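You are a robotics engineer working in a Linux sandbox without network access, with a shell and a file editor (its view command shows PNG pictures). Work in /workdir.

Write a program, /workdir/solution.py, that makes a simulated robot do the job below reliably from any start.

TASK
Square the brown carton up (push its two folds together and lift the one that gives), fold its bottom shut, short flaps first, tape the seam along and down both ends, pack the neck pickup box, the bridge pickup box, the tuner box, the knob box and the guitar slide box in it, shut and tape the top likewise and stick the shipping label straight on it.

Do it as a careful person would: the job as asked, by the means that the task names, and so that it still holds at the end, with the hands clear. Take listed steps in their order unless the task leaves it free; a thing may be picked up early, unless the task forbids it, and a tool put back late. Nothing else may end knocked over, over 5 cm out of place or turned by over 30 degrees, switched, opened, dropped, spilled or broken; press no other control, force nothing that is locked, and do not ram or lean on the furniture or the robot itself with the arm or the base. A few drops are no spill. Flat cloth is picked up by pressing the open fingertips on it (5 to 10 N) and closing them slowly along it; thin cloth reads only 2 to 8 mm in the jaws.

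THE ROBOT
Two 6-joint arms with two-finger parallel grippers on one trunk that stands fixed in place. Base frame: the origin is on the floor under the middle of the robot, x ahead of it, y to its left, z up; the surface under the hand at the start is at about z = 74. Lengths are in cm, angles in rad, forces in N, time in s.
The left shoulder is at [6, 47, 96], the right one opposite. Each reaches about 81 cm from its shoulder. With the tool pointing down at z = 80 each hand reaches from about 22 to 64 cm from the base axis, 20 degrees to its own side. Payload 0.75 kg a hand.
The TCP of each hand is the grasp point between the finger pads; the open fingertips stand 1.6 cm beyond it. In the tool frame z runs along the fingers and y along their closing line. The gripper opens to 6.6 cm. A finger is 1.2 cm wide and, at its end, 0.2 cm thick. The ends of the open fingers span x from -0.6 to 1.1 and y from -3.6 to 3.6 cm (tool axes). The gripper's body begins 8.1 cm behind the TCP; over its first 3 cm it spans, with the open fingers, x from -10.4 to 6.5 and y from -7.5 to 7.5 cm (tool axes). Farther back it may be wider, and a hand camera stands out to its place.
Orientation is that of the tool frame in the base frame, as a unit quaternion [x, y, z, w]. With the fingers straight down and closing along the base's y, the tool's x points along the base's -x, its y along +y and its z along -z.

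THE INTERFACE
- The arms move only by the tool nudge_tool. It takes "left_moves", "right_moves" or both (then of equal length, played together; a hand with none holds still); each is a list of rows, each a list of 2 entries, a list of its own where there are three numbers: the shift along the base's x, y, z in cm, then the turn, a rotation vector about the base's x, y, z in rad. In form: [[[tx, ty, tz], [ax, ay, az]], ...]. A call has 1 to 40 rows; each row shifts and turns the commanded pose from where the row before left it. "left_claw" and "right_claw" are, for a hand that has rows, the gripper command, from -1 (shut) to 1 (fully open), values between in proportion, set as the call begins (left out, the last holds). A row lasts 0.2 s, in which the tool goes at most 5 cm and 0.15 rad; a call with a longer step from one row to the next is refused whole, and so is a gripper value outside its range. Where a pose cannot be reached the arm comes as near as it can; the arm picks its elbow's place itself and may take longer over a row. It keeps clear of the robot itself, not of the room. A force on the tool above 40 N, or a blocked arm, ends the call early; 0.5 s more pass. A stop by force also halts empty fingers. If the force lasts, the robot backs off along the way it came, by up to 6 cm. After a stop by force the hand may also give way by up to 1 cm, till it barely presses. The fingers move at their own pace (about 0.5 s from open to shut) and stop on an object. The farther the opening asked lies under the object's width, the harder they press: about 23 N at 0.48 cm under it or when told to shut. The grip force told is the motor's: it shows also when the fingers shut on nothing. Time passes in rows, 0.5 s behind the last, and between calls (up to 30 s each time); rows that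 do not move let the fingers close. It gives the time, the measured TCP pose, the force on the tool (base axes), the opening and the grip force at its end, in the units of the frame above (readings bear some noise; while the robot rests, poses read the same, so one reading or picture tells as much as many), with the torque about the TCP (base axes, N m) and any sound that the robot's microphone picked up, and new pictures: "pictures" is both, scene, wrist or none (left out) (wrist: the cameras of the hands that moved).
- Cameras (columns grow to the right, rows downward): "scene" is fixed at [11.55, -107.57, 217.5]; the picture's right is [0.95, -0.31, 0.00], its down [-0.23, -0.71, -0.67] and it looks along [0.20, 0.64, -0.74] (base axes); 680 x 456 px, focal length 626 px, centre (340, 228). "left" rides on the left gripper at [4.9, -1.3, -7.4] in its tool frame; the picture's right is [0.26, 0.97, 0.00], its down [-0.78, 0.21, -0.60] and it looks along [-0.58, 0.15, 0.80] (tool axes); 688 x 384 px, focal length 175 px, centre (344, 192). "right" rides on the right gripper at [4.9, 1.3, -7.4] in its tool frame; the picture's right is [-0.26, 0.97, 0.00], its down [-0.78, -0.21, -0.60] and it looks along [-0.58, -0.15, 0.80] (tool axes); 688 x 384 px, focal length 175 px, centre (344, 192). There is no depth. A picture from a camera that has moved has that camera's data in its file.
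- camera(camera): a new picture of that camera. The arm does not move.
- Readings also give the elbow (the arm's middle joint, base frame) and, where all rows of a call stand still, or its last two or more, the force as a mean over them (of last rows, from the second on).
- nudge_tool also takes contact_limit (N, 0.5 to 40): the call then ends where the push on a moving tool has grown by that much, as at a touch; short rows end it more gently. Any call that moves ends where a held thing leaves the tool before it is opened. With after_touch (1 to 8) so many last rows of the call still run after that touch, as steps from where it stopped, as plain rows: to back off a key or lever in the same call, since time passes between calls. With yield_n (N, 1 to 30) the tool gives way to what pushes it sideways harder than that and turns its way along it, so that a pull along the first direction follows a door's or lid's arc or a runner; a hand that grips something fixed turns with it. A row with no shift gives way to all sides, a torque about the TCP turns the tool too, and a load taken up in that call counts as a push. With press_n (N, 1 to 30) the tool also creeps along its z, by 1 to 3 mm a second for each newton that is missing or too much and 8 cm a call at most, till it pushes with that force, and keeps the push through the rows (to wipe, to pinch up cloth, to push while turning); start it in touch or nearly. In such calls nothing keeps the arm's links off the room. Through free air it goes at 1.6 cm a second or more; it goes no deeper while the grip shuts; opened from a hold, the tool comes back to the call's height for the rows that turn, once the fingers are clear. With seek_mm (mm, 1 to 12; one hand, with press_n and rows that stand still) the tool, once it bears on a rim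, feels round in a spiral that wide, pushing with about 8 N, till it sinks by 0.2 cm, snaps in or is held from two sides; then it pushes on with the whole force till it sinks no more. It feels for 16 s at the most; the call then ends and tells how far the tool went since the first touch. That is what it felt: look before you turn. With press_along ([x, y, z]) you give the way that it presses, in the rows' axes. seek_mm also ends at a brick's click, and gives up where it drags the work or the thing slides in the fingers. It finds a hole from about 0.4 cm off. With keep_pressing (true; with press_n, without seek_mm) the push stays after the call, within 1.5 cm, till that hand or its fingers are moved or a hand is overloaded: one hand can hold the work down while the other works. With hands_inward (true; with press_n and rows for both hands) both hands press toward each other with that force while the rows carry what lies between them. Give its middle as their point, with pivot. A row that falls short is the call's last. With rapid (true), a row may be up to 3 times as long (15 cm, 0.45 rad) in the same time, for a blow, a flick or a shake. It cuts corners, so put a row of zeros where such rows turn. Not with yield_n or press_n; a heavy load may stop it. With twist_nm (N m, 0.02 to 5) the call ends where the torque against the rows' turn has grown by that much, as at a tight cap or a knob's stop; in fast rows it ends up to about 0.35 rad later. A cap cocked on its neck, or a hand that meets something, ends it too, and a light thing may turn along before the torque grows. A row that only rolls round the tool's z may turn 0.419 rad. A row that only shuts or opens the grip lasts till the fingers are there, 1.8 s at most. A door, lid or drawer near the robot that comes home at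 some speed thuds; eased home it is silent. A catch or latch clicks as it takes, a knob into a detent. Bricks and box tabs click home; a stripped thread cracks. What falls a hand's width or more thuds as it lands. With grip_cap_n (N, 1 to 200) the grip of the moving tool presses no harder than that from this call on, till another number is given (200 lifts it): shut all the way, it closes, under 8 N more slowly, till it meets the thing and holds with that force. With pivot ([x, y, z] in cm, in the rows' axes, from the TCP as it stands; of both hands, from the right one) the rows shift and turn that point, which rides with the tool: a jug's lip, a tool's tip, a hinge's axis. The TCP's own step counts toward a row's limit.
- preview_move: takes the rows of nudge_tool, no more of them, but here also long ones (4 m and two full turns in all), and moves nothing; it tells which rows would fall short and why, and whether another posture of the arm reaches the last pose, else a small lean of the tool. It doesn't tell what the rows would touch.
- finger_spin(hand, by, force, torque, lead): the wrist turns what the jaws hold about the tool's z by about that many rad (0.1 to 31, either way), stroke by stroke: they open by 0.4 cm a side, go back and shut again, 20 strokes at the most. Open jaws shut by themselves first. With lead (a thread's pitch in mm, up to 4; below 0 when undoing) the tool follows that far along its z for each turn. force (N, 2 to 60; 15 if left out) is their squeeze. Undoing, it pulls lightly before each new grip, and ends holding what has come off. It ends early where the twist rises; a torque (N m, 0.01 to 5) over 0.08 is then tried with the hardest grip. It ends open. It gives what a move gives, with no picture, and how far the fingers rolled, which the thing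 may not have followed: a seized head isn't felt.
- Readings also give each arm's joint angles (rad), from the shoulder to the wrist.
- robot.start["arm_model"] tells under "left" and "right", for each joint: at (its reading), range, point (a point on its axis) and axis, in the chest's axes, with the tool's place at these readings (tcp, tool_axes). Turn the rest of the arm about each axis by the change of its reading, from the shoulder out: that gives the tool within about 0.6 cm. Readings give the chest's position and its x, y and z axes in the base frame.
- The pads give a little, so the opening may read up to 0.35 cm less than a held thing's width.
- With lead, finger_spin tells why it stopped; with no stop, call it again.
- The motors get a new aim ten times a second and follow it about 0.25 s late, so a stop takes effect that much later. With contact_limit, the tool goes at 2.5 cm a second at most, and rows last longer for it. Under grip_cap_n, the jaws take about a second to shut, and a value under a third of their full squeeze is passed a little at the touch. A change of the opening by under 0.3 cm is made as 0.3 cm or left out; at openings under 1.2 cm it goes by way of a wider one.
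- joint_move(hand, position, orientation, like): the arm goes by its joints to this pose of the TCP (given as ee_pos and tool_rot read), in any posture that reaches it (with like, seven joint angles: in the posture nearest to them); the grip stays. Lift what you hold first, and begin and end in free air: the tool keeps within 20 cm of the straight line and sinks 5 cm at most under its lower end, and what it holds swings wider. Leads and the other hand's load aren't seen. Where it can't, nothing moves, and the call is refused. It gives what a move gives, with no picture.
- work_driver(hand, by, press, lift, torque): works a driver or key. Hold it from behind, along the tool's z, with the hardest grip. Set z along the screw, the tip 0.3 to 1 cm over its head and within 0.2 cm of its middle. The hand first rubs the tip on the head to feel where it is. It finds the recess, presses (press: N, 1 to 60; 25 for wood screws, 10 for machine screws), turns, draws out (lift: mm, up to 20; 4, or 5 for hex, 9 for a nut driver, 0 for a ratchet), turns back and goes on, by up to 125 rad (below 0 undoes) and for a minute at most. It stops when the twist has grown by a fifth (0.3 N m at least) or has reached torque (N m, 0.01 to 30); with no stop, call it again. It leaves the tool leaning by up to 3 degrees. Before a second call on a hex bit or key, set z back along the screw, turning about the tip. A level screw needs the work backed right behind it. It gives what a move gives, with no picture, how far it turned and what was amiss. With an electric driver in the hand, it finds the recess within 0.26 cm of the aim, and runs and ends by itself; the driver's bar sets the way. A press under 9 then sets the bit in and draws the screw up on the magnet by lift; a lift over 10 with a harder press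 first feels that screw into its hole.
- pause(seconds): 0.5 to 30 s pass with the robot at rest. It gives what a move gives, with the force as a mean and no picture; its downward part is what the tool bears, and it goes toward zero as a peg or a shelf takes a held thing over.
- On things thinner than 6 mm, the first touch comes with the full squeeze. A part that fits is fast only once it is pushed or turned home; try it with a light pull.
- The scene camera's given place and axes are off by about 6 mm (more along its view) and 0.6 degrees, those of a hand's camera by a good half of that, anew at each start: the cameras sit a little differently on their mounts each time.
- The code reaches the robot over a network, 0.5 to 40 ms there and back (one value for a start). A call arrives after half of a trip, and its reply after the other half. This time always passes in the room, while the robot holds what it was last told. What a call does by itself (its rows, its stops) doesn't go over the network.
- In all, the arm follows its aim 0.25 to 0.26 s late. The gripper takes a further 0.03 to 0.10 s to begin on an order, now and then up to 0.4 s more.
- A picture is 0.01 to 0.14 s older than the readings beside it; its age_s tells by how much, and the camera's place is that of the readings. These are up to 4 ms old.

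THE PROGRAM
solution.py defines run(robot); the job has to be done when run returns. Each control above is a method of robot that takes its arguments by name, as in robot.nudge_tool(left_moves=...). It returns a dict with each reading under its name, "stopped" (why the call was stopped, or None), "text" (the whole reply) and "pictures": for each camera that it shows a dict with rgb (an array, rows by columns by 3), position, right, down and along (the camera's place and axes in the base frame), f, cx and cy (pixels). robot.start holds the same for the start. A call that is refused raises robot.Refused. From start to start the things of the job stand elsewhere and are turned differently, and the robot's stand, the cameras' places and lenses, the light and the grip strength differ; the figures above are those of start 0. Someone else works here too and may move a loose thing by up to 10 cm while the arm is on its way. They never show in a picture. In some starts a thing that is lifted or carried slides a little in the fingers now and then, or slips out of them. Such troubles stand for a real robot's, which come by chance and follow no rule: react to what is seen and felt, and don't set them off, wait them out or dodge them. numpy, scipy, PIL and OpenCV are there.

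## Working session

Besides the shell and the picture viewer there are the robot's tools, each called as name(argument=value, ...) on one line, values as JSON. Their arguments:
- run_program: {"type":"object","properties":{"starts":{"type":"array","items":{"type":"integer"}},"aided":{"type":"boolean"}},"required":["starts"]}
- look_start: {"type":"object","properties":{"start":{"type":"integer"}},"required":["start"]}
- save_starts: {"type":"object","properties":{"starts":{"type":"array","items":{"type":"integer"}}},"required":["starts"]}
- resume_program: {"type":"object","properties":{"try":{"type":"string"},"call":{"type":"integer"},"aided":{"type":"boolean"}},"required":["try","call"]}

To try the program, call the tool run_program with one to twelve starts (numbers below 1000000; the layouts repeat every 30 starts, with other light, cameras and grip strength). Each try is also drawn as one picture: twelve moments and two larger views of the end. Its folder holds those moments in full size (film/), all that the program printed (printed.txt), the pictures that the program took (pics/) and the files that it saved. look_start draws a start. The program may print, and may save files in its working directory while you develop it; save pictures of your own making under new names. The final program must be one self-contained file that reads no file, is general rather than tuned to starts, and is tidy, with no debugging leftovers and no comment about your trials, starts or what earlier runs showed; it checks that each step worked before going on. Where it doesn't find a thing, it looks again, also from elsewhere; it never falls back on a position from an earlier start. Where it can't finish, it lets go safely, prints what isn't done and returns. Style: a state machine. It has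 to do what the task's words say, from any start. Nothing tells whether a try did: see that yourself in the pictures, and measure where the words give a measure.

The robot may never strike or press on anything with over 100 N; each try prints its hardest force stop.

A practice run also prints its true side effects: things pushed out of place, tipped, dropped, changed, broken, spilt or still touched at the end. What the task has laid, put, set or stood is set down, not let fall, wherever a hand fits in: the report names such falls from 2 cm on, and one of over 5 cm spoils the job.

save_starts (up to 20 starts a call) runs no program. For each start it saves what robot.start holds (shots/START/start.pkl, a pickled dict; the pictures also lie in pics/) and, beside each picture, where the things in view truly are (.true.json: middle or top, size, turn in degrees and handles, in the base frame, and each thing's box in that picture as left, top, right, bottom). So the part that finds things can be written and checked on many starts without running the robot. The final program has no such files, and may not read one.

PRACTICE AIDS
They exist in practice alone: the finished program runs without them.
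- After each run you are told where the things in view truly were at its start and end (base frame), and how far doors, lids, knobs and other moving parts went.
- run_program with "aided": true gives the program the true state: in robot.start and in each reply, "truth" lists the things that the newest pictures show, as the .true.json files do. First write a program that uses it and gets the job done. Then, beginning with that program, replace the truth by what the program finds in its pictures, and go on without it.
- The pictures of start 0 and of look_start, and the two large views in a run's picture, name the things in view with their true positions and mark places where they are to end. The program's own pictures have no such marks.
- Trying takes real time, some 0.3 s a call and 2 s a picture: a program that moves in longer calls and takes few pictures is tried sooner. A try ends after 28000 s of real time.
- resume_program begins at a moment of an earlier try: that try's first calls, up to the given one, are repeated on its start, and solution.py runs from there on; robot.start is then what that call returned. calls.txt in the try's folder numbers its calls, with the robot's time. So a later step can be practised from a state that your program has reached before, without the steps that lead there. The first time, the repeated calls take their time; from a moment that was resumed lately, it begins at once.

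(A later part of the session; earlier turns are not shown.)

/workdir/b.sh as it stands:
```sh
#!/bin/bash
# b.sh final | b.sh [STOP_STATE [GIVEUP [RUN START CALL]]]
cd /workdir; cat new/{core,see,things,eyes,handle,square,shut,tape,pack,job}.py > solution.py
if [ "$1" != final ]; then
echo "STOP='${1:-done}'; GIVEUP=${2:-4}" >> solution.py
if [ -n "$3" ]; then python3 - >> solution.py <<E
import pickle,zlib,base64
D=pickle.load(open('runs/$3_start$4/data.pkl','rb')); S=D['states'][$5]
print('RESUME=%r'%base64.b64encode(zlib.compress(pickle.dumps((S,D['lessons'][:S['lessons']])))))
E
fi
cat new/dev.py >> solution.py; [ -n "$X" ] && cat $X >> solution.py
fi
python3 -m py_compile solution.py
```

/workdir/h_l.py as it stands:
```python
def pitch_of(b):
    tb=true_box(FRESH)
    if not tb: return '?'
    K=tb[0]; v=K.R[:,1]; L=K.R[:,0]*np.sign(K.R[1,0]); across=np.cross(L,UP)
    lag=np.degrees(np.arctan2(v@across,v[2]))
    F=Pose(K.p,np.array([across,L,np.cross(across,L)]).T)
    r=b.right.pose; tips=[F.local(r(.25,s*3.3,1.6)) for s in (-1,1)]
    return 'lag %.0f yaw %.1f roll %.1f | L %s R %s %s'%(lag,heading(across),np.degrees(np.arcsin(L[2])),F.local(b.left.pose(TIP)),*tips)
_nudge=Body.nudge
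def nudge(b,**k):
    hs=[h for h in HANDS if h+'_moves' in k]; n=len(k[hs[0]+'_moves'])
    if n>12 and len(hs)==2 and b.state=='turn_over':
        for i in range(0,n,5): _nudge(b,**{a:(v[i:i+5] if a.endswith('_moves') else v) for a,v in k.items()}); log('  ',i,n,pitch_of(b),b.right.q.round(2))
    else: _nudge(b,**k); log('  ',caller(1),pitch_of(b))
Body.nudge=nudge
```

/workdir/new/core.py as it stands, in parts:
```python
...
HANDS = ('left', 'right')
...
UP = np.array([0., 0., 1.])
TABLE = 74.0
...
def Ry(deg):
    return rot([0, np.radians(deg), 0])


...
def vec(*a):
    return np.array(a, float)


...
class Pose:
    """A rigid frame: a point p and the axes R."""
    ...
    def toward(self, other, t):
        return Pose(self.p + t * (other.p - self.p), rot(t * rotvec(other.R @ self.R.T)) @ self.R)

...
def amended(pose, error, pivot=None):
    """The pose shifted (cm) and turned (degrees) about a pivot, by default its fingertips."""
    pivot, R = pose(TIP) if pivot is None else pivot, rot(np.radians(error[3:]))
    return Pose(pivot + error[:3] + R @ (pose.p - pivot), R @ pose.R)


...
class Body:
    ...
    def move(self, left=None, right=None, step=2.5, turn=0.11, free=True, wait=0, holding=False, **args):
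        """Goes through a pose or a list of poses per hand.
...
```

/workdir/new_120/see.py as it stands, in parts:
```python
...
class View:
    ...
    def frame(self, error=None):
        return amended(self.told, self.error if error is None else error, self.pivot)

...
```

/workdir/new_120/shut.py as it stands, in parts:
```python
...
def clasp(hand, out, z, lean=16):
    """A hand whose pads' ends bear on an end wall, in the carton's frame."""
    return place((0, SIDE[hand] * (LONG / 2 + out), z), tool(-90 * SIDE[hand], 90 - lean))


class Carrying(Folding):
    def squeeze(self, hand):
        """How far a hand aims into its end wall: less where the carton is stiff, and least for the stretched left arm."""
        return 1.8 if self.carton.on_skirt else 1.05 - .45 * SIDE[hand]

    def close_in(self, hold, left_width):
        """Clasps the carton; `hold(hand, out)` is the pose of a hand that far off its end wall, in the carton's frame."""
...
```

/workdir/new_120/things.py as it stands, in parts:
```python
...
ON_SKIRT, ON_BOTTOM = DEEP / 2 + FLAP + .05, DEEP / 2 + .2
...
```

```bash
cd /workdir; for r in 127_start68 128_start76; do grep -v close_in:16[01][092] runs/$r/log.txt | cut -c1-200; done
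```

```text
===== turn_over call 265 t 425.0 cpu 1
see close_in:1611 #273 p5 lrs q0.75/561 m100 z5 box [ 40.5 -18.   36.4] w90 [107  91  88  92] d[-0.1 -0.1] -0.4 | true t0 w90 [90 90 90 90] z0.0
   close_in:1613 lag -180 yaw 34.5 roll -0.0 | L [-0.2 11.5 -2.6] R [ -3.4 -11.6  -0.2] [  3.1 -11.9  -1.5]
   flip:1653 lag -180 yaw 34.2 roll -4.3 | L [-0.1 11.6 -2.6] R [ -3.4 -11.5  -0.2] [  3.  -11.6  -1.5]
   0 21 lag -179 yaw 26.6 roll -2.7 | L [-0.2 11.5 -2.6] R [ -3.4 -11.5  -0.2] [  3.  -11.6  -1.5] [0.1 0.8 1.4 1.1 1.7 1.2]
   5 21 lag -180 yaw 17.7 roll -1.2 | L [-0.2 11.5 -2.6] R [ -3.4 -11.6  -0.2] [  3.  -11.7  -1.5] [0.1 0.7 1.6 1.2 1.5 1.1]
   10 21 lag -180 yaw 9.3 roll 0.2 | L [-0.1 11.5 -2.6] R [ -3.5 -11.5  -0.2] [  3.  -11.6  -1.5] [0.2 0.6 1.7 1.4 1.3 1.1]
   15 21 lag -179 yaw 0.8 roll 1.1 | L [-0.1 11.5 -2.6] R [ -3.5 -11.5  -0.1] [  3.  -11.6  -1.4] [0.3 0.5 1.9 1.6 1.1 1.1]
   20 21 lag -179 yaw -1.3 roll 1.7 | L [-0.2 11.4 -2.7] R [ -3.4 -11.6  -0.1] [  3.  -11.7  -1.4] [0.4 0.5 1.9 1.7 1.1 1. ]
   0 40 lag 167 yaw -1.2 roll 1.8 | L [ 0.3 11.4 -2.6] R [ -3.3 -11.5  -0.9] [  3.3 -11.6  -0.5] [0.4 0.5 2.  1.8 1.1 0.7]
   5 40 lag 149 yaw -1.0 roll 1.6 | L [ 0.9 11.5 -2.4] R [ -2.9 -11.4  -1.8] [  3.2 -11.4   0.6] [0.4 0.5 2.  1.9 1.1 0.3]
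   10 40 lag 130 yaw -0.4 roll 2.2 | L [ 1.3 11.5 -2. ] R [ -2.3 -11.4  -2.5] [  2.8 -11.5   1.7] [ 0.4  0.5  2.   2.   1.1 -0.1]
   15 40 lag 112 yaw 0.0 roll 1.5 | L [ 1.7 11.4 -1.5] R [ -1.4 -11.4  -3. ] [  2.1 -11.4   2.6] [ 0.4  0.6  2.   2.1  1.2 -0.5]
   20 40 lag 93 yaw -0.8 roll 1.2 | L [ 1.8 11.5 -0.9] R [ -0.3 -11.5  -3.2] [  1.1 -11.4   3.2] [ 0.4  0.6  2.   2.1  1.2 -0.8]
   25 40 lag 74 yaw -2.5 roll 2.4 | L [ 1.8 11.4 -0.3] R [  0.7 -11.7  -3.1] [ -0.  -11.4   3.4] [ 0.4  0.6  2.   2.   1.3 -1.1]
   30 40 lag 56 yaw -3.1 roll 3.0 | L [ 1.5 11.4  0.3] R [  1.7 -11.7  -2.6] [ -1.1 -11.4   3.4] [ 0.4  0.6  1.9  1.9  1.3 -1.3]
   35 40 lag 51 yaw -4.8 roll 5.3 | L [ 1.4 11.4  0.4] R [  3.4 -11.8  -1.5] [ -1.2 -11.5   3.1] [ 0.4  0.6  1.9  1.8  1.3 -1.6]
   flip:1655 lag 40 yaw -4.1 roll 10.6 | L [ 1.2 11.4  0.6] R [  4.8 -11.7   1.5] [ -1.6 -11.7   2.9]
see see_lag:1639 #293 p8 lrs q0.30/560 m13 z11 lag [41.   0.1 92.5 -7.  43.2] [41.4  0.7 92.4] y-4.1 t41 w90 [0 -0 0 ?]
   flip:1657 lag 27 yaw 1.1 roll 10.2 | L [ 0.9 11.3  0.9] R [  4.2 -11.8   3.3] [ -1.9 -11.8   1.3]
   flip:1659 lag 12 yaw -0.4 roll 5.3 | L [ 0.4 11.4  1.1] R [  4.  -11.7   2.7] [ -2.2 -11.7   0.6]
   flip:1661 lag 0 yaw -1.6 roll 3.3 | L [-0.  11.5  1.1] R [  3.9 -11.7   1.9] [ -2.4 -11.7  -0. ]
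   open_out:1618 lag -0 yaw 1.9 roll 0.0 | L [ 0.1 12.6  3.2] R [  3.2 -14.    2. ] [ -3.1 -13.8   0.1]
see open_out:1619 #300 p11 lrs q0.63/625 m81 z6 box [39.6  0.5  1.4] w90 [-1  0  2  0] d[-0.2  0. ] -0.4 | true t0 w90 [0 1 0 1] z-0.0
   open_out:1620 lag -0 yaw 1.9 roll -0.0 | L [ 0.  15.4 14.7] R [  3.2 -15.4  14.7] [ -3.4 -15.3  14.8]
===== open_top call 301 t 475.5 cpu 2
END open_top 475.5 cpu 2 {}
===== turn_over call 269 t 427.3 cpu 1
see close_in:1611 #277 p5 lrs q0.73/437 m75 z3 box [ 40.7 -17.9  37.4] w90 [90 84 86 92] d[0.1 0.1] -0.2 | true t0 w90 [90 90 90 90] z0.0
   close_in:1613 lag -180 yaw 35.9 roll -0.0 | L [ 0.  11.6 -2.7] R [ -3.1 -11.8  -0.2] [  3.4 -12.2  -1.5]
   flip:1653 lag -180 yaw 35.2 roll -6.1 | L [ 0.  11.7 -2.6] R [ -3.1 -11.7  -0.2] [  3.4 -11.8  -1.5]
   0 21 lag -180 yaw 27.6 roll -4.6 | L [ 0.  11.6 -2.7] R [ -3.  -11.7  -0.2] [  3.4 -11.8  -1.5] [0.1 0.8 1.3 1.1 1.8 1.1]
   5 21 lag -180 yaw 18.3 roll -3.3 | L [ 0.1 11.7 -2.6] R [ -3.  -11.7  -0.2] [  3.4 -11.7  -1.5] [0.1 0.7 1.5 1.2 1.6 1.1]
   10 21 lag -179 yaw 9.4 roll -2.2 | L [ 0.  11.8 -2.6] R [ -3.  -11.6  -0.1] [  3.5 -11.7  -1.5] [0.2 0.6 1.7 1.4 1.4 1.1]
   15 21 lag -179 yaw -0.0 roll -0.3 | L [-0.  11.8 -2.7] R [ -2.9 -11.6  -0.1] [  3.5 -11.7  -1.4] [0.3 0.5 1.9 1.6 1.2 1. ]
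   20 21 lag -179 yaw -1.8 roll 0.2 | L [ 0.  11.8 -2.7] R [ -2.9 -11.6  -0.1] [  3.5 -11.7  -1.4] [0.4 0.5 1.9 1.7 1.1 1. ]
   0 40 lag 167 yaw -1.8 roll 0.5 | L [ 0.5 11.8 -2.7] R [ -2.8 -11.5  -0.9] [  3.8 -11.6  -0.5] [0.4 0.5 2.  1.8 1.1 0.6]
   5 40 lag 148 yaw -1.3 roll 0.7 | L [ 1.2 11.8 -2.4] R [ -2.4 -11.5  -1.8] [  3.7 -11.5   0.6] [0.4 0.5 2.  1.9 1.1 0.2]
   10 40 lag 130 yaw -1.3 roll 0.8 | L [ 1.7 11.8 -1.9] R [ -1.8 -11.5  -2.5] [  3.3 -11.5   1.7] [ 0.4  0.5  2.   2.   1.1 -0.1]
   15 40 lag 111 yaw -0.7 roll 0.5 | L [ 2.  11.9 -1.3] R [ -0.9 -11.5  -3. ] [  2.5 -11.5   2.7] [ 0.4  0.6  2.   2.   1.2 -0.5]
   20 40 lag 93 yaw -0.4 roll 0.3 | L [ 2.1 11.9 -0.6] R [  0.  -11.5  -3.2] [  1.5 -11.5   3.3] [ 0.4  0.6  2.   2.1  1.3 -0.8]
   25 40 lag 74 yaw -1.8 roll 0.2 | L [ 2.  11.9  0.1] R [  1.1 -11.5  -3. ] [  0.3 -11.5   3.6] [ 0.4  0.6  1.9  2.   1.3 -1.1]
   30 40 lag 55 yaw -2.3 roll 0.6 | L [ 1.7 11.9  0.7] R [  2.  -11.5  -2.5] [ -0.9 -11.4   3.4] [ 0.3  0.6  1.9  1.9  1.3 -1.4]
   35 40 lag 41 yaw -3.3 roll 1.9 | L [ 1.3 11.8  1.1] R [  3.  -11.5  -1.6] [ -1.6 -11.5   3.1] [ 0.3  0.6  1.9  1.8  1.3 -1.6]
   flip:1655 lag 31 yaw -3.0 roll 7.0 | L [ 1.  11.8  1.2] R [  4.5 -11.6   1.3] [ -1.9 -11.6   2.7]
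see see_lag:1639 #300 p8 lrs q0.41/539 m37 z9 lag [41.6 -0.2 92.4 -1.1 34.4] [41.7  0.4 92. ] y-3.0 t32 w90 [0 -0 0 ?]
   flip:1657 lag 12 yaw 0.0 roll 7.0 | L [ 0.4 11.8  1.5] R [  4.4 -11.6   3.3] [ -1.8 -11.6   1.3]
   flip:1659 lag 7 yaw -0.4 roll 5.2 | L [ 0.1 11.8  1.5] R [  4.3 -11.6   3.2] [ -1.9 -11.5   1.1]
   flip:1661 lag 0 yaw -2.4 roll 1.7 | L [-0.2 11.8  1.5] R [  4.3 -11.6   1.7] [ -2.1 -11.5  -0. ]
   open_out:1618 lag -0 yaw 0.2 roll 0.0 | L [-0.2 13.5  2.8] R [  4.2 -13.3   2.1] [ -2.2 -13.2   0.5]
see open_out:1619 #307 p11 lrs q0.56/545 m56 z4 box [39.6  0.1 -0.4] w90 [-3 -2  2  0] d[0.1 0.3] -0.6 | true t0 w90 [0 -0 0 ?] z0.0
   open_out:1620 lag 0 yaw 0.2 roll -0.0 | L [ 0.1 15.7 14.8] R [  3.3 -15.1  14.6] [ -3.3 -15.   14.7]
===== open_top call 308 t 480.1 cpu 2
END open_top 480.1 cpu 2 {}
```

```bash
cd /workdir && cat > h_f.py <<'E'
def flip(self, to):
    def hold(hand, out, angle=0):
        turn = Ry(180 - angle)
        if hand == 'left':
            return clasp(hand, out, 0, np.interp(angle, (0, 180), (9, 14))) + turn @ vec(0, 0, RL) - UP * DL
        lean = np.interp(angle, (0, 95, 180), (-16, -6, 16))
        return amended(Pose(R=Ry(192 - angle)) @ clasp(hand, out, 0, lean), vec(0,0,0,0,0,PSI*(out<0))) + turn @ vec(0, 0, 1.3)
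    both = lambda *steps: {h: [frame @ hold(h, -self.squeeze(h), angle) for frame, angle in steps] for h in HANDS}
    start, end = self.close_in(lambda hand, out: hold(hand, out) + UP * .4, 0), to + UP * (ON_BOTTOM - .6)
    a, b = (frame + UP * (TABLE + 18 - frame.p[2]) for frame in (start, end))
    self.move(**both((a, 0)), step=.8, free=False)
    self.move(**both(*[(a.toward(b, t), 0) for t in np.linspace(0, 1, 6)]), step=1.2, turn=.06, free=False)
    self.move(**both(*[(b, angle) for angle in np.linspace(0, 180, 13)]), turn=.07, free=False)
    self.move(**both((b, 210)), turn=.07, free=False)
    raise Halt
Carrying.flip=flip
E
cat > x.sh <<'E'
(cat h_l.py h_f.py; echo "$1"; cat multi.py) > h_x.py; X=h_x.py ./b.sh open_top 2
E
chmod +x x.sh; ./x.sh "RL,DL,PSI=2.0,1.0,2"
```

```text
(no output)
```

resume_program(try="125_start110", call=278, aided=true)

```text
start 110: the program ran to its end; ended at 505 s after 28 calls; force stops 0; side effects: ship carton right is still touched; ship carton left is still touched; picture: runs/129_start110/film.png
truly, at the start (base frame, cm): neck pickup box middle [61.3, 25.1, 75.8], turned 71.0 degrees; brown carton inside top [39.3, 19.0, 82.3], turned -90.0 degrees; bridge pickup box middle [41.0, 36.4, 75.8], turned -109.0 degrees; tuner box middle [43.0, 59.7, 75.7], turned 71.0 degrees; knob box middle [35.0, 47.9, 75.3], turned 54.0 degrees; shipping label middle [54.3, 43.0, 81.5], turned -90.0 degrees; brown carton back bottom flap middle [34.7, 3.0, 75.1], turned to 0.0 degrees (shut 90.0, open 0.0); brown carton back wall middle [43.8, 3.0, 75.1], turned to 178.0 degrees (shut 90.0, open 0.0); brown carton front bottom flap middle [34.7, 19.0, 74.2], turned to 0.0 degrees (shut 90.0, open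 0.0); brown carton left bottom flap middle [35.1, 22.0, 74.8], turned to 0.0 degrees (shut 90.0, open 0.0); brown carton back top flap middle [52.9, 3.0, 75.1], turned to 0.0 degrees (shut 90.0, open 0.0); brown carton left wall middle [43.8, 22.0, 74.8], turned to 2.0 degrees (shut 90.0, open 0.0); red tape gun middle [46.2, -19.3, 76.9], turned 5.0 degrees; brown carton front top flap middle [52.9, 19.0, 74.2], turned to 0.0 degrees (shut 90.0, open 0.0); brown carton left top flap middle [52.5, 22.0, 74.8], turned to 0.0 degrees (shut 90.0, open 0.0); label feeder middle [56.9, 43.0, 77.7], turned -90.0 degrees
truly, at the end (base frame, cm): brown carton middle [46.9, 0.9, 85.1], turned -87.0 degrees; neck pickup box middle [61.3, 25.1, 75.8], turned 71.0 degrees; bridge pickup box middle [41.0, 36.4, 75.8], turned -108.0 degrees; tuner box middle [43.0, 59.7, 75.7], turned 71.0 degrees; knob box middle [35.0, 47.9, 75.3], turned 54.0 degrees; guitar slide box middle [44.0, -37.3, 75.5], turned -134.0 degrees; shipping label middle [54.3, 43.0, 81.5], turned -90.0 degrees; brown carton left wall middle [40.4, 11.3, 91.5], turned to 89.7 degrees (shut 90.0, open 0.0); brown carton right wall middle [41.6, -11.0, 89.9], turned to 89.7 degrees (shut 90.0, open 0.0); brown carton right top flap middle [47.7, -11.1, 96.2], turned to -0.0 degrees (shut 90.0, open 0.0); brown carton left top flap middle [46.4, 11.1, 97.9], turned to 0.0 degrees (shut 90.0, open 0.0); brown carton right bottom flap middle [38.2, -6.9, 86.8], turned to 89.8 degrees (shut 90.0, open 0.0); brown carton back wall middle [35.1, -0.6, 96.3], turned to 90.3 degrees (shut 90.0, open 0.0); brown carton back bottom flap middle [34.6, -0.2, 89.9], turned to 90.0 degrees (shut 90.0, open 0.0); brown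 carton back top flap middle [41.4, -0.8, 102.9], turned to 0.2 degrees (shut 90.0, open 0.0); brown carton front top flap middle [53.2, 0.8, 91.7], turned to 1.2 degrees (shut 90.0, open 0.0)
truly, parts that move: brown carton back bottom flap turns from 90 (shut) to 0 (open) degrees: 0 at the start, 0 to 90.3 on the way, 90 at the end; brown carton back wall turns from 90 (shut) to 0 (open) degrees: 178 at the start, 90.3 to 178 on the way, 90.3 at the end; brown carton front bottom flap turns from 90 (shut) to 0 (open) degrees: 0 at the start, 0 to 90.2 on the way, 90.1 at the end; brown carton left bottom flap turns from 90 (shut) to 0 (open) degrees: 0 at the start, 0 to 90 on the way, 89.8 at the end; brown carton back top flap turns from 90 (shut) to 0 (open) degrees: 0 at the start, 0 to 0.2 on the way, 0.2 at the end; brown carton left wall turns from 90 (shut) to 0 (open) degrees: 2 at the start, 2 to 89.7 on the way, 89.7 at the end; brown carton front top flap turns from 90 (shut) to 0 (open) degrees: 0 at the start, 0 to 1.2 on the way, 1.2 at the end; brown carton left top flap turns from 90 (shut) to 0 (open) degrees: 0 at the start, 0 to 0 on the way, 0 at the end
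END turn_over {}
```

resume_program(try="117_start68", call=265, aided=true)

```text
start 68: the program ran to its end; ended at 466 s after 26 calls; force stops 0; side effects: ship carton right is still touched; ship carton left is still touched; picture: runs/130_start68/film.png
truly, at the start (base frame, cm): brown carton middle [33.1, 14.1, 74.2], turned -93.0 degrees; neck pickup box middle [30.2, 41.0, 75.8], turned -123.0 degrees; brown carton inside top [28.6, 14.3, 82.3], turned -93.0 degrees; bridge pickup box middle [41.4, 40.6, 75.8], turned -59.0 degrees; tuner box middle [31.4, 54.5, 75.7], turned 59.0 degrees; knob box middle [42.5, 60.3, 75.3], turned 175.0 degrees; guitar slide box middle [43.1, -33.6, 75.5], turned -19.0 degrees; shipping label middle [51.9, 43.7, 81.5], turned -75.0 degrees; brown carton back wall middle [32.2, -1.9, 75.1], turned to 178.0 degrees (shut 90.0, open 0.0); brown carton back bottom flap middle [23.1, -1.4, 75.1], turned to 0.0 degrees (shut 90.0, open 0.0); brown carton back top flap middle [41.3, -2.4, 75.1], turned to 0.0 degrees (shut 90.0, open 0.0); brown carton front bottom flap middle [23.9, 14.5, 74.2], turned to 0.0 degrees (shut 90.0, open 0.0); brown carton left wall middle [33.2, 17.1, 74.8], turned to 2.0 degrees (shut 90.0, open 0.0); brown carton left bottom flap middle [24.5, 17.5, 74.8], turned to 0.0 degrees (shut 90.0, open 0.0); brown carton front top flap middle [42.2, 13.6, 74.2], turned to 0.0 degrees (shut 90.0, open 0.0); brown carton left top flap middle [42.0, 16.6, 74.8], turned to 0.0 degrees (shut 90.0, open 0.0)
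truly, at the end (base frame, cm): brown carton middle [50.4, -0.1, 93.9], turned -89.0 degrees; neck pickup box middle [30.2, 41.0, 75.8], turned -123.0 degrees; brown carton inside top [44.3, 0.3, 86.9], turned -89.0 degrees; bridge pickup box middle [41.4, 40.6, 75.8], turned -59.0 degrees; tuner box middle [31.4, 54.5, 75.7], turned 59.0 degrees; knob box middle [42.5, 60.3, 75.3], turned 175.0 degrees; guitar slide box middle [42.1, -40.4, 75.5], turned 12.0 degrees; shipping label middle [51.9, 43.7, 81.5], turned -75.0 degrees; brown carton left wall middle [42.6, 11.1, 91.7], turned to 89.8 degrees (shut 90.0, open 0.0); brown carton right wall middle [42.8, -11.2, 90.3], turned to 89.7 degrees (shut 90.0, open 0.0); brown carton right top flap middle [39.8, -11.8, 98.5], turned to -0.0 degrees (shut 90.0, open 0.0); brown carton left top flap middle [39.5, 10.6, 99.9], turned to 0.0 degrees (shut 90.0, open 0.0); brown carton left bottom flap middle [44.3, 7.4, 87.1], turned to 89.7 degrees (shut 90.0, open 0.0); brown carton right bottom flap middle [44.4, -6.8, 86.2], turned to 89.7 degrees (shut 90.0, open 0.0); brown carton front bottom flap middle [48.3, 0.3, 87.7], turned to 89.9 degrees (shut 90.0, open 0.0); brown carton back bottom flap middle [40.6, 0.3, 84.9], turned to 90.0 degrees (shut 90.0, open 0.0)
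truly, parts that move: brown carton back wall turns from 90 (shut) to 0 (open) degrees: 178 at the start, 90.2 to 178 on the way, 90.2 at the end; brown carton back bottom flap turns from 90 (shut) to 0 (open) degrees: 0 at the start, 0 to 90.3 on the way, 90 at the end; brown carton back top flap turns from 90 (shut) to 0 (open) degrees: 0 at the start, 0 to 0 on the way, 0 at the end; brown carton front bottom flap turns from 90 (shut) to 0 (open) degrees: 0 at the start, 0 to 90 on the way, 89.9 at the end; brown carton left wall turns from 90 (shut) to 0 (open) degrees: 2 at the start, 2 to 89.8 on the way, 89.8 at the end; brown carton left bottom flap turns from 90 (shut) to 0 (open) degrees: 0 at the start, 0 to 90 on the way, 89.7 at the end; brown carton front top flap turns from 90 (shut) to 0 (open) degrees: 0 at the start, 0 to 0 on the way, 0 at the end; brown carton left top flap turns from 90 (shut) to 0 (open) degrees: 0 at the start, 0 to 0 on the way, 0 at the end
END turn_over {}
```

```bash
cd /workdir; for r in 129_* 130_*; do grep -v close_in:16[01][092] runs/$r/log.txt | cut -c1-110|tail -13; done 2>/dev/null; for r in runs/129_* runs/130_*; do tail -13 $r/log.txt | cut -c1-110; done
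```

```text
   15 21 lag -179 yaw 3.0 roll -0.1 | L [ 0.6 11.5 -2.9] R [ -3.6 -11.3  -0.4] [  2.9 -11.5  -1.7] [0.4 0.5 1.
   20 21 lag -178 yaw 1.3 roll -0.1 | L [ 0.6 11.5 -2.9] R [ -3.6 -11.3  -0.4] [  2.9 -11.5  -1.7] [0.4 0.5 1.
   0 40 lag 179 yaw 1.0 roll 1.6 | L [ 0.7 11.5 -2.8] R [ -3.4 -11.4  -0.5] [  3.2 -11.5  -0.1] [0.4 0.5 1.9 1
   5 40 lag 166 yaw 1.8 roll 3.0 | L [ 1.2 11.5 -2.8] R [ -3.3 -11.4  -1.2] [  2.9 -11.4   1.2] [0.4 0.5 2.  1
   10 40 lag 148 yaw 3.0 roll 2.9 | L [ 1.8 11.5 -2.5] R [ -2.9 -11.4  -2. ] [  2.1 -11.4   2.2] [ 0.4  0.5  2
   15 40 lag 129 yaw 4.5 roll 2.3 | L [ 2.3 11.4 -2. ] R [ -2.2 -11.3  -2.8] [  1.2 -11.3   2.9] [ 0.4  0.6  2
   20 40 lag 110 yaw 5.1 roll 1.0 | L [ 2.5 11.4 -1.3] R [ -1.4 -11.3  -3.2] [  0.1 -11.3   3.2] [ 0.4  0.6  2
   25 40 lag 92 yaw 5.7 roll -0.6 | L [ 2.6 11.5 -0.6] R [ -0.4 -11.2  -3.4] [ -1.1 -11.2   3.2] [ 0.4  0.6  1
   30 40 lag 73 yaw 6.0 roll -2.7 | L [ 2.5 11.5  0. ] R [  0.6 -11.1  -3.2] [ -2.1 -11.1   2.8] [ 0.4  0.6  1
   35 40 lag 54 yaw 5.7 roll -5.0 | L [ 2.1 11.6  0.6] R [  1.5 -11.1  -2.7] [ -3.  -11.    2.1] [ 0.4  0.6  1
   turn_over:2053 lag 44 yaw 3.0 roll -1.2 | L [ 1.8 11.6  0.9] R [  3.2 -11.5   0.2] [ -3.3 -11.2   1.6]
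   turn_over:2053 lag 44 yaw 3.2 roll 4.2 | L [ 1.8 11.5  0.9] R [  3.3 -11.4   3.6] [ -3.  -11.3   1.6]
END turn_over 504.9 cpu 1 {}
   15 21 lag -180 yaw 1.9 roll 1.1 | L [-0.2 11.5 -2.7] R [ -3.4 -11.5  -0.1] [  3.  -11.6  -1.5] [0.3 0.5 1.9
   20 21 lag -180 yaw 0.2 roll 1.0 | L [-0.2 11.4 -2.7] R [ -3.4 -11.6  -0.1] [  3.  -11.7  -1.4] [0.4 0.5 1.9
   0 40 lag 165 yaw 0.4 roll 1.2 | L [ 0.3 11.4 -2.6] R [ -3.3 -11.5  -0.9] [  3.3 -11.5  -0.6] [0.4 0.5 1.9 1
   5 40 lag 147 yaw 0.5 roll 0.5 | L [ 0.9 11.5 -2.4] R [ -2.9 -11.4  -1.8] [  3.2 -11.4   0.6] [0.4 0.5 2.  1
   10 40 lag 128 yaw 0.9 roll 1.0 | L [ 1.4 11.5 -2. ] R [ -2.2 -11.3  -2.6] [  2.9 -11.4   1.6] [ 0.4  0.5  2
   15 40 lag 109 yaw 1.0 roll 0.3 | L [ 1.7 11.5 -1.5] R [ -1.3 -11.4  -3.1] [  2.1 -11.4   2.6] [ 0.4  0.6  2
   20 40 lag 91 yaw 1.3 roll -0.1 | L [ 1.8 11.5 -0.9] R [ -0.3 -11.4  -3.2] [  1.2 -11.4   3.2] [ 0.4  0.6  2
   25 40 lag 72 yaw 0.2 roll -0.4 | L [ 1.7 11.5 -0.2] R [  0.8 -11.4  -3.1] [  0.1 -11.4   3.5] [ 0.4  0.6  1
   30 40 lag 54 yaw 0.1 roll -1.0 | L [ 1.5 11.5  0.3] R [  1.7 -11.4  -2.6] [ -1.  -11.4   3.4] [ 0.3  0.6  1
   35 40 lag 35 yaw -0.0 roll -0.7 | L [ 1.1 11.5  0.7] R [  2.4 -11.4  -1.8] [ -2.1 -11.4   2.9] [ 0.3  0.6  
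   turn_over:2053 lag 1 yaw -0.4 roll -0.8 | L [ 0.1 11.5  1.1] R [  3.  -11.5  -0.1] [ -3.4 -11.5   1.3]
   turn_over:2053 lag -21 yaw 0.6 roll 3.6 | L [-0.7 11.5  1. ] R [  2.7 -11.6   3.1] [ -3.5 -11.7   1.1]
END turn_over 466.4 cpu 1 {}
   15 21 lag -179 yaw 3.0 roll -0.1 | L [ 0.6 11.5 -2.9] R [ -3.6 -11.3  -0.4] [  2.9 -11.5  -1.7] [0.4 0.5 1.
   20 21 lag -178 yaw 1.3 roll -0.1 | L [ 0.6 11.5 -2.9] R [ -3.6 -11.3  -0.4] [  2.9 -11.5  -1.7] [0.4 0.5 1.
   0 40 lag 179 yaw 1.0 roll 1.6 | L [ 0.7 11.5 -2.8] R [ -3.4 -11.4  -0.5] [  3.2 -11.5  -0.1] [0.4 0.5 1.9 1
   5 40 lag 166 yaw 1.8 roll 3.0 | L [ 1.2 11.5 -2.8] R [ -3.3 -11.4  -1.2] [  2.9 -11.4   1.2] [0.4 0.5 2.  1
   10 40 lag 148 yaw 3.0 roll 2.9 | L [ 1.8 11.5 -2.5] R [ -2.9 -11.4  -2. ] [  2.1 -11.4   2.2] [ 0.4  0.5  2
   15 40 lag 129 yaw 4.5 roll 2.3 | L [ 2.3 11.4 -2. ] R [ -2.2 -11.3  -2.8] [  1.2 -11.3   2.9] [ 0.4  0.6  2
   20 40 lag 110 yaw 5.1 roll 1.0 | L [ 2.5 11.4 -1.3] R [ -1.4 -11.3  -3.2] [  0.1 -11.3   3.2] [ 0.4  0.6  2
   25 40 lag 92 yaw 5.7 roll -0.6 | L [ 2.6 11.5 -0.6] R [ -0.4 -11.2  -3.4] [ -1.1 -11.2   3.2] [ 0.4  0.6  1
   30 40 lag 73 yaw 6.0 roll -2.7 | L [ 2.5 11.5  0. ] R [  0.6 -11.1  -3.2] [ -2.1 -11.1   2.8] [ 0.4  0.6  1
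   35 40 lag 54 yaw 5.7 roll -5.0 | L [ 2.1 11.6  0.6] R [  1.5 -11.1  -2.7] [ -3.  -11.    2.1] [ 0.4  0.6  1
   turn_over:2053 lag 44 yaw 3.0 roll -1.2 | L [ 1.8 11.6  0.9] R [  3.2 -11.5   0.2] [ -3.3 -11.2   1.6]
   turn_over:2053 lag 44 yaw 3.2 roll 4.2 | L [ 1.8 11.5  0.9] R [  3.3 -11.4   3.6] [ -3.  -11.3   1.6]
END turn_over 504.9 cpu 1 {}
   15 21 lag -180 yaw 1.9 roll 1.1 | L [-0.2 11.5 -2.7] R [ -3.4 -11.5  -0.1] [  3.  -11.6  -1.5] [0.3 0.5 1.9
   20 21 lag -180 yaw 0.2 roll 1.0 | L [-0.2 11.4 -2.7] R [ -3.4 -11.6  -0.1] [  3.  -11.7  -1.4] [0.4 0.5 1.9
   0 40 lag 165 yaw 0.4 roll 1.2 | L [ 0.3 11.4 -2.6] R [ -3.3 -11.5  -0.9] [  3.3 -11.5  -0.6] [0.4 0.5 1.9 1
   5 40 lag 147 yaw 0.5 roll 0.5 | L [ 0.9 11.5 -2.4] R [ -2.9 -11.4  -1.8] [  3.2 -11.4   0.6] [0.4 0.5 2.  1
   10 40 lag 128 yaw 0.9 roll 1.0 | L [ 1.4 11.5 -2. ] R [ -2.2 -11.3  -2.6] [  2.9 -11.4   1.6] [ 0.4  0.5  2
   15 40 lag 109 yaw 1.0 roll 0.3 | L [ 1.7 11.5 -1.5] R [ -1.3 -11.4  -3.1] [  2.1 -11.4   2.6] [ 0.4  0.6  2
   20 40 lag 91 yaw 1.3 roll -0.1 | L [ 1.8 11.5 -0.9] R [ -0.3 -11.4  -3.2] [  1.2 -11.4   3.2] [ 0.4  0.6  2
   25 40 lag 72 yaw 0.2 roll -0.4 | L [ 1.7 11.5 -0.2] R [  0.8 -11.4  -3.1] [  0.1 -11.4   3.5] [ 0.4  0.6  1
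   30 40 lag 54 yaw 0.1 roll -1.0 | L [ 1.5 11.5  0.3] R [  1.7 -11.4  -2.6] [ -1.  -11.4   3.4] [ 0.3  0.6  1
   35 40 lag 35 yaw -0.0 roll -0.7 | L [ 1.1 11.5  0.7] R [  2.4 -11.4  -1.8] [ -2.1 -11.4   2.9] [ 0.3  0.6  
   turn_over:2053 lag 1 yaw -0.4 roll -0.8 | L [ 0.1 11.5  1.1] R [  3.  -11.5  -0.1] [ -3.4 -11.5   1.3]
   turn_over:2053 lag -21 yaw 0.6 roll 3.6 | L [-0.7 11.5  1. ] R [  2.7 -11.6   3.1] [ -3.5 -11.7   1.1]
END turn_over 466.4 cpu 1 {}
```

```bash
cd /workdir && ./x.sh "RL,DL,PSI=2.0,1.0,5.5"
```

```text
(no output)
```

resume_program(try="125_start110", call=278, aided=true)

```text
start 110: the program ran to its end; ended at 505 s after 29 calls; force stops 0; side effects: ship carton right is still touched; ship carton left is still touched; picture: runs/131_start110/film.png
truly, at the start (base frame, cm): neck pickup box middle [61.3, 25.1, 75.8], turned 71.0 degrees; brown carton inside top [39.3, 19.0, 82.3], turned -90.0 degrees; bridge pickup box middle [41.0, 36.4, 75.8], turned -109.0 degrees; tuner box middle [43.0, 59.7, 75.7], turned 71.0 degrees; knob box middle [35.0, 47.9, 75.3], turned 54.0 degrees; shipping label middle [54.3, 43.0, 81.5], turned -90.0 degrees; brown carton back bottom flap middle [34.7, 3.0, 75.1], turned to 0.0 degrees (shut 90.0, open 0.0); brown carton back wall middle [43.8, 3.0, 75.1], turned to 178.0 degrees (shut 90.0, open 0.0); brown carton front bottom flap middle [34.7, 19.0, 74.2], turned to 0.0 degrees (shut 90.0, open 0.0); brown carton left bottom flap middle [35.1, 22.0, 74.8], turned to 0.0 degrees (shut 90.0, open 0.0); brown carton back top flap middle [52.9, 3.0, 75.1], turned to 0.0 degrees (shut 90.0, open 0.0); brown carton left wall middle [43.8, 22.0, 74.8], turned to 2.0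 degrees (shut 90.0, open 0.0); red tape gun middle [46.2, -19.3, 76.9], turned 5.0 degrees; brown carton front top flap middle [52.9, 19.0, 74.2], turned to 0.0 degrees (shut 90.0, open 0.0); brown carton left top flap middle [52.5, 22.0, 74.8], turned to 0.0 degrees (shut 90.0, open 0.0); label feeder middle [56.9, 43.0, 77.7], turned -90.0 degrees
truly, at the end (base frame, cm): brown carton middle [49.6, 0.0, 96.0], turned -87.0 degrees; neck pickup box middle [61.3, 25.1, 75.8], turned 71.0 degrees; brown carton inside top [44.7, -0.5, 88.1], turned -87.0 degrees; bridge pickup box middle [41.0, 36.4, 75.8], turned -108.0 degrees; tuner box middle [43.0, 59.7, 75.7], turned 71.0 degrees; knob box middle [35.0, 47.9, 75.3], turned 54.0 degrees; guitar slide box middle [44.0, -37.3, 75.5], turned -134.0 degrees; shipping label middle [54.3, 43.0, 81.5], turned -90.0 degrees; brown carton right wall middle [43.0, -11.7, 92.3], turned to 89.7 degrees (shut 90.0, open 0.0); brown carton left wall middle [41.9, 10.7, 91.6], turned to 89.7 degrees (shut 90.0, open 0.0); brown carton left top flap middle [37.6, 10.7, 99.2], turned to 0.0 degrees (shut 90.0, open 0.0); brown carton right top flap middle [38.7, -11.6, 99.9], turned to -0.0 degrees (shut 90.0, open 0.0); brown carton right bottom flap middle [45.1, -7.6, 88.1], turned to 89.8 degrees (shut 90.0, open 0.0); brown carton front bottom flap middle [48.6, -0.2, 89.6], turned to 90.1 degrees (shut 90.0, open 0.0); brown carton back bottom flap middle [41.4, -0.8, 85.5], turned to 90.0 degrees (shut 90.0, open 0.0); brown carton back wall middle [35.4, -1.0, 87.9], turned to 90.3 degrees (shut 90.0, open 0.0)
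truly, parts that move: brown carton back bottom flap turns from 90 (shut) to 0 (open) degrees: 0 at the start, 0 to 90.3 on the way, 90 at the end; brown carton back wall turns from 90 (shut) to 0 (open) degrees: 178 at the start, 90.3 to 178 on the way, 90.3 at the end; brown carton front bottom flap turns from 90 (shut) to 0 (open) degrees: 0 at the start, 0 to 90.2 on the way, 90.1 at the end; brown carton left bottom flap turns from 90 (shut) to 0 (open) degrees: 0 at the start, 0 to 90 on the way, 89.8 at the end; brown carton back top flap turns from 90 (shut) to 0 (open) degrees: 0 at the start, 0 to 0 on the way, 0 at the end; brown carton left wall turns from 90 (shut) to 0 (open) degrees: 2 at the start, 2 to 89.8 on the way, 89.7 at the end; brown carton front top flap turns from 90 (shut) to 0 (open) degrees: 0 at the start, 0 to 0 on the way, 0 at the end; brown carton left top flap turns from 90 (shut) to 0 (open) degrees: 0 at the start, 0 to 0 on the way, 0 at the end
END turn_over {}
```

resume_program(try="117_start68", call=265, aided=true)

```text
start 68: the program ran to its end; ended at 467 s after 26 calls; force stops 0; side effects: ship carton right is still touched; ship carton left is still touched; picture: runs/132_start68/film.png
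truly, at the start (base frame, cm): brown carton middle [33.1, 14.1, 74.2], turned -93.0 degrees; neck pickup box middle [30.2, 41.0, 75.8], turned -123.0 degrees; brown carton inside top [28.6, 14.3, 82.3], turned -93.0 degrees; bridge pickup box middle [41.4, 40.6, 75.8], turned -59.0 degrees; tuner box middle [31.4, 54.5, 75.7], turned 59.0 degrees; knob box middle [42.5, 60.3, 75.3], turned 175.0 degrees; guitar slide box middle [43.1, -33.6, 75.5], turned -19.0 degrees; shipping label middle [51.9, 43.7, 81.5], turned -75.0 degrees; brown carton back wall middle [32.2, -1.9, 75.1], turned to 178.0 degrees (shut 90.0, open 0.0); brown carton back bottom flap middle [23.1, -1.4, 75.1], turned to 0.0 degrees (shut 90.0, open 0.0); brown carton back top flap middle [41.3, -2.4, 75.1], turned to 0.0 degrees (shut 90.0, open 0.0); brown carton front bottom flap middle [23.9, 14.5, 74.2], turned to 0.0 degrees (shut 90.0, open 0.0); brown carton left wall middle [33.2, 17.1, 74.8], turned to 2.0 degrees (shut 90.0, open 0.0); brown carton left bottom flap middle [24.5, 17.5, 74.8], turned to 0.0 degrees (shut 90.0, open 0.0); brown carton front top flap middle [42.2, 13.6, 74.2], turned to 0.0 degrees (shut 90.0, open 0.0); brown carton left top flap middle [42.0, 16.6, 74.8], turned to 0.0 degrees (shut 90.0, open 0.0)
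truly, at the end (base frame, cm): brown carton middle [49.9, -0.1, 95.9], turned -88.0 degrees; neck pickup box middle [30.2, 41.0, 75.8], turned -123.0 degrees; brown carton inside top [45.0, -0.4, 88.0], turned -88.0 degrees; bridge pickup box middle [41.4, 40.6, 75.8], turned -59.0 degrees; tuner box middle [31.4, 54.5, 75.7], turned 59.0 degrees; knob box middle [42.5, 60.3, 75.3], turned 175.0 degrees; shipping label middle [51.9, 43.7, 81.5], turned -75.0 degrees; brown carton right wall middle [43.2, -11.6, 92.1], turned to 89.8 degrees (shut 90.0, open 0.0); brown carton left wall middle [42.4, 10.7, 91.7], turned to 89.8 degrees (shut 90.0, open 0.0); brown carton left top flap middle [38.1, 10.7, 99.3], turned to 0.0 degrees (shut 90.0, open 0.0); brown carton right top flap middle [38.9, -11.6, 99.8], turned to -0.0 degrees (shut 90.0, open 0.0); brown carton right bottom flap middle [45.4, -7.5, 87.9], turned to 89.7 degrees (shut 90.0, open 0.0); brown carton left bottom flap middle [44.9, 6.7, 87.7], turned to 89.7 degrees (shut 90.0, open 0.0); brown carton front bottom flap middle [48.9, -0.2, 89.5], turned to 89.9 degrees (shut 90.0, open 0.0); brown carton back bottom flap middle [41.7, -0.6, 85.5], turned to 90.0 degrees (shut 90.0, open 0.0); brown carton back wall middle [35.7, -0.8, 87.9], turned to 90.2 degrees (shut 90.0, open 0.0)
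truly, parts that move: brown carton back wall turns from 90 (shut) to 0 (open) degrees: 178 at the start, 90.2 to 178 on the way, 90.2 at the end; brown carton back bottom flap turns from 90 (shut) to 0 (open) degrees: 0 at the start, 0 to 90.3 on the way, 90 at the end; brown carton back top flap turns from 90 (shut) to 0 (open) degrees: 0 at the start, 0 to 0 on the way, 0 at the end; brown carton front bottom flap turns from 90 (shut) to 0 (open) degrees: 0 at the start, 0 to 90 on the way, 89.9 at the end; brown carton left wall turns from 90 (shut) to 0 (open) degrees: 2 at the start, 2 to 89.8 on the way, 89.8 at the end; brown carton left bottom flap turns from 90 (shut) to 0 (open) degrees: 0 at the start, 0 to 90 on the way, 89.7 at the end; brown carton front top flap turns from 90 (shut) to 0 (open) degrees: 0 at the start, 0 to 0 on the way, 0 at the end; brown carton left top flap turns from 90 (shut) to 0 (open) degrees: 0 at the start, 0 to 0 on the way, 0 at the end
END turn_over {}
```

resume_program(try="117_start76", call=269, aided=true)

```text
start 76: the program ran to its end; ended at 468 s after 26 calls; force stops 0; side effects: ship carton right is still touched; ship carton left is still touched; picture: runs/133_start76/film.png
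truly, at the start (base frame, cm): brown carton middle [38.3, 13.3, 74.2], turned -68.0 degrees; neck pickup box middle [47.1, 32.4, 75.8], turned -16.0 degrees; brown carton inside top [34.2, 11.6, 82.3], turned -68.0 degrees; bridge pickup box middle [64.8, 9.1, 75.8], turned -76.0 degrees; tuner box middle [36.2, 52.9, 75.7], turned 89.0 degrees; knob box middle [63.1, 32.8, 75.3], turned -141.0 degrees; guitar slide box middle [51.8, -40.9, 75.5], turned 28.0 degrees; shipping label middle [48.8, 47.1, 81.5], turned -105.0 degrees; brown carton back bottom flap middle [35.8, -5.0, 75.1], turned to 0.0 degrees (shut 90.0, open 0.0); brown carton front bottom flap middle [29.9, 9.9, 74.2], turned to 0.0 degrees (shut 90.0, open 0.0); brown carton left bottom flap middle [29.1, 12.8, 74.8], turned to 0.0 degrees (shut 90.0, open 0.0); brown carton back wall middle [44.3, -1.6, 75.1], turned to 178.0 degrees (shut 90.0, open 0.0); brown carton left wall middle [37.2, 16.1, 74.8], turned to 2.0 degrees (shut 90.0, open 0.0); brown carton back top flap middle [52.8, 1.8, 75.1], turned to 0.0 degrees (shut 90.0, open 0.0); brown carton front top flap middle [46.8, 16.7, 74.2], turned to 0.0 degrees (shut 90.0, open 0.0); brown carton left top flap middle [45.3, 19.3, 74.8], turned to 0.0 degrees (shut 90.0, open 0.0)
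truly, at the end (base frame, cm): brown carton middle [50.1, -0.3, 95.5], turned -89.0 degrees; brown carton inside top [45.2, -0.8, 87.6], turned -89.0 degrees; bridge pickup box middle [35.6, 37.2, 75.8], turned -17.0 degrees; tuner box middle [36.2, 52.9, 75.7], turned 89.0 degrees; knob box middle [63.1, 32.8, 75.3], turned -141.0 degrees; guitar slide box middle [51.8, -40.9, 75.5], turned 28.0 degrees; shipping label middle [48.8, 47.1, 81.5], turned -105.0 degrees; brown carton right wall middle [43.2, -11.8, 92.1], turned to 89.8 degrees (shut 90.0, open 0.0); brown carton left wall middle [42.7, 10.5, 90.9], turned to 89.8 degrees (shut 90.0, open 0.0); brown carton left top flap middle [38.5, 10.8, 98.5], turned to 0.0 degrees (shut 90.0, open 0.0); brown carton right top flap middle [39.0, -11.5, 99.8], turned to -0.0 degrees (shut 90.0, open 0.0); brown carton right bottom flap middle [45.4, -7.9, 87.8], turned to 89.8 degrees (shut 90.0, open 0.0); brown carton left bottom flap middle [45.1, 6.3, 87.0], turned to 89.8 degrees (shut 90.0, open 0.0); brown carton front bottom flap middle [49.0, -0.7, 89.1], turned to 90.1 degrees (shut 90.0, open 0.0); brown carton back bottom flap middle [41.9, -1.1, 85.1], turned to 90.1 degrees (shut 90.0, open 0.0); brown carton back wall middle [35.8, -1.1, 87.5], turned to 90.2 degrees (shut 90.0, open 0.0)
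truly, parts that move: brown carton back bottom flap turns from 90 (shut) to 0 (open) degrees: 0 at the start, 0 to 90.3 on the way, 90.1 at the end; brown carton front bottom flap turns from 90 (shut) to 0 (open) degrees: 0 at the start, 0 to 90.2 on the way, 90.1 at the end; brown carton left bottom flap turns from 90 (shut) to 0 (open) degrees: 0 at the start, 0 to 90 on the way, 89.8 at the end; brown carton back wall turns from 90 (shut) to 0 (open) degrees: 178 at the start, 90.2 to 178 on the way, 90.2 at the end; brown carton left wall turns from 90 (shut) to 0 (open) degrees: 2 at the start, 2 to 89.9 on the way, 89.8 at the end; brown carton back top flap turns from 90 (shut) to 0 (open) degrees: 0 at the start, 0 to 0 on the way, 0 at the end; brown carton front top flap turns from 90 (shut) to 0 (open) degrees: 0 at the start, 0 to 0 on the way, 0 at the end; brown carton left top flap turns from 90 (shut) to 0 (open) degrees: 0 at the start, 0 to 0 on the way, 0 at the end
END turn_over {}
```

```bash
cd /workdir; for r in runs/131_* runs/132_* runs/133_*; do tail -12 $r/log.txt | cut -c1-98; done
```

```text
   20 21 lag 180 yaw 3.3 roll 0.5 | L [ 0.6 11.5 -2.8] R [ -3.5 -11.3  -0.4] [  3.  -11.4  -1.8] [
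   0 40 lag 165 yaw 3.5 roll 0.8 | L [ 1.1 11.5 -2.7] R [ -3.4 -11.3  -1.2] [  3.1 -11.5  -0.8] [0
   5 40 lag 146 yaw 3.4 roll -0.6 | L [ 1.7 11.5 -2.4] R [ -3.  -11.3  -2.2] [  3.1 -11.3   0.3] [
   10 40 lag 128 yaw 3.6 roll 0.2 | L [ 2.2 11.5 -1.9] R [ -2.3 -11.3  -2.9] [  2.7 -11.3   1.3] [
   15 40 lag 109 yaw 3.0 roll -0.1 | L [ 2.4 11.5 -1.3] R [ -1.4 -11.3  -3.5] [  2.  -11.2   2.2] 
   20 40 lag 90 yaw 2.9 roll -0.2 | L [ 2.5 11.5 -0.7] R [ -0.4 -11.2  -3.6] [  1.  -11.2   2.8] [
   25 40 lag 72 yaw 2.7 roll -0.7 | L [ 2.4 11.5 -0.1] R [  0.7 -11.2  -3.4] [ -0.  -11.3   3.2] [
   30 40 lag 53 yaw 4.6 roll -1.6 | L [ 2.1 11.5  0.5] R [  1.6 -11.1  -2.9] [ -1.1 -11.2   3.1] [
   35 40 lag 34 yaw 4.7 roll -1.6 | L [ 1.7 11.5  0.8] R [  2.4 -11.1  -2.1] [ -2.2 -11.1   2.7] [
   turn_over:2053 lag 1 yaw 3.9 roll -2.4 | L [ 0.6 11.6  1.3] R [  2.9 -11.2  -0.3] [ -3.6 -11.2 
   turn_over:2053 lag -29 yaw 2.8 roll -1.7 | L [-0.3 11.6  1. ] R [  2.4 -11.3   1.3] [ -3.9 -11.
END turn_over 505.4 cpu 1 {}
   20 21 lag 180 yaw 2.3 roll 1.2 | L [-0.1 11.4 -2.7] R [ -3.5 -11.6  -0.1] [  3.  -11.6  -1.5] [
   0 40 lag 165 yaw 2.7 roll 1.0 | L [ 0.4 11.4 -2.6] R [ -3.4 -11.4  -0.9] [  3.2 -11.5  -0.6] [0
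   5 40 lag 147 yaw 2.6 roll 0.1 | L [ 1.  11.5 -2.4] R [ -2.9 -11.4  -1.9] [  3.2 -11.4   0.5] [0
   10 40 lag 128 yaw 2.8 roll -0.0 | L [ 1.5 11.5 -1.9] R [ -2.2 -11.3  -2.6] [  2.9 -11.4   1.6] 
   15 40 lag 109 yaw 2.2 roll -0.5 | L [ 1.8 11.5 -1.3] R [ -1.3 -11.3  -3.1] [  2.1 -11.4   2.5] 
   20 40 lag 91 yaw 1.0 roll -0.6 | L [ 1.9 11.5 -0.7] R [ -0.3 -11.3  -3.3] [  1.2 -11.3   3.2] [
   25 40 lag 71 yaw 0.1 roll -0.3 | L [ 1.7 11.5 -0.1] R [  0.8 -11.3  -3.1] [  0.1 -11.3   3.5] [
   30 40 lag 53 yaw 0.3 roll 0.2 | L [ 1.5 11.5  0.3] R [  1.8 -11.4  -2.6] [ -1.  -11.4   3.4] [ 
   35 40 lag 35 yaw 0.9 roll 0.4 | L [ 1.1 11.5  0.8] R [  2.5 -11.4  -1.9] [ -2.  -11.4   2.9] [ 
   turn_over:2053 lag 1 yaw 2.1 roll -1.1 | L [ 0.  11.5  1.1] R [  3.1 -11.5  -0.1] [ -3.4 -11.5 
   turn_over:2053 lag -29 yaw 2.0 roll -1.1 | L [-0.9 11.5  0.9] R [  2.7 -11.6   1.5] [ -3.6 -11.
END turn_over 466.6 cpu 1 {}
   20 21 lag 179 yaw 2.1 roll -0.0 | L [ 0.3 11.8 -2.7] R [ -3.  -11.6  -0.2] [  3.4 -11.6  -1.6] 
   0 40 lag 165 yaw 2.2 roll -1.1 | L [ 0.8 11.8 -2.5] R [ -2.9 -11.6  -1. ] [  3.7 -11.6  -0.7] [
   5 40 lag 146 yaw 2.2 roll -1.1 | L [ 1.4 11.8 -2.1] R [ -2.5 -11.5  -1.9] [  3.7 -11.5   0.5] [
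   10 40 lag 128 yaw 1.8 roll -1.2 | L [ 1.8 11.9 -1.6] R [ -1.8 -11.4  -2.7] [  3.3 -11.5   1.6] 
   15 40 lag 109 yaw 1.2 roll -1.6 | L [ 2.1 11.9 -1. ] R [ -0.8 -11.4  -3.1] [  2.6 -11.4   2.5] 
   20 40 lag 91 yaw -0.5 roll -1.5 | L [ 2.1 11.9 -0.3] R [  0.2 -11.4  -3.2] [  1.6 -11.5   3.2] 
   25 40 lag 72 yaw -1.4 roll -0.9 | L [ 1.8 11.9  0.3] R [  1.2 -11.4  -3.1] [  0.5 -11.4   3.5] 
   30 40 lag 54 yaw 0.1 roll -1.1 | L [ 1.5 11.9  0.8] R [  2.1 -11.4  -2.5] [ -0.6 -11.5   3.5] [
   35 40 lag 35 yaw 0.6 roll -1.7 | L [ 1.  11.9  1.2] R [  2.8 -11.5  -1.8] [ -1.7 -11.7   3. ] [
   turn_over:2053 lag 1 yaw 1.8 roll -2.6 | L [-0.1 11.9  1.5] R [  3.3 -11.5  -0. ] [ -3.1 -11.5 
   turn_over:2053 lag -29 yaw 1.2 roll -3.3 | L [-1.  11.9  1.2] R [  2.8 -11.5   1.6] [ -3.5 -11.
END turn_over 468.3 cpu 1 {}
```

```bash
cd /workdir && ./x.sh "RL,DL,PSI=2.1,.9,10"
```

```text
(no output)
```

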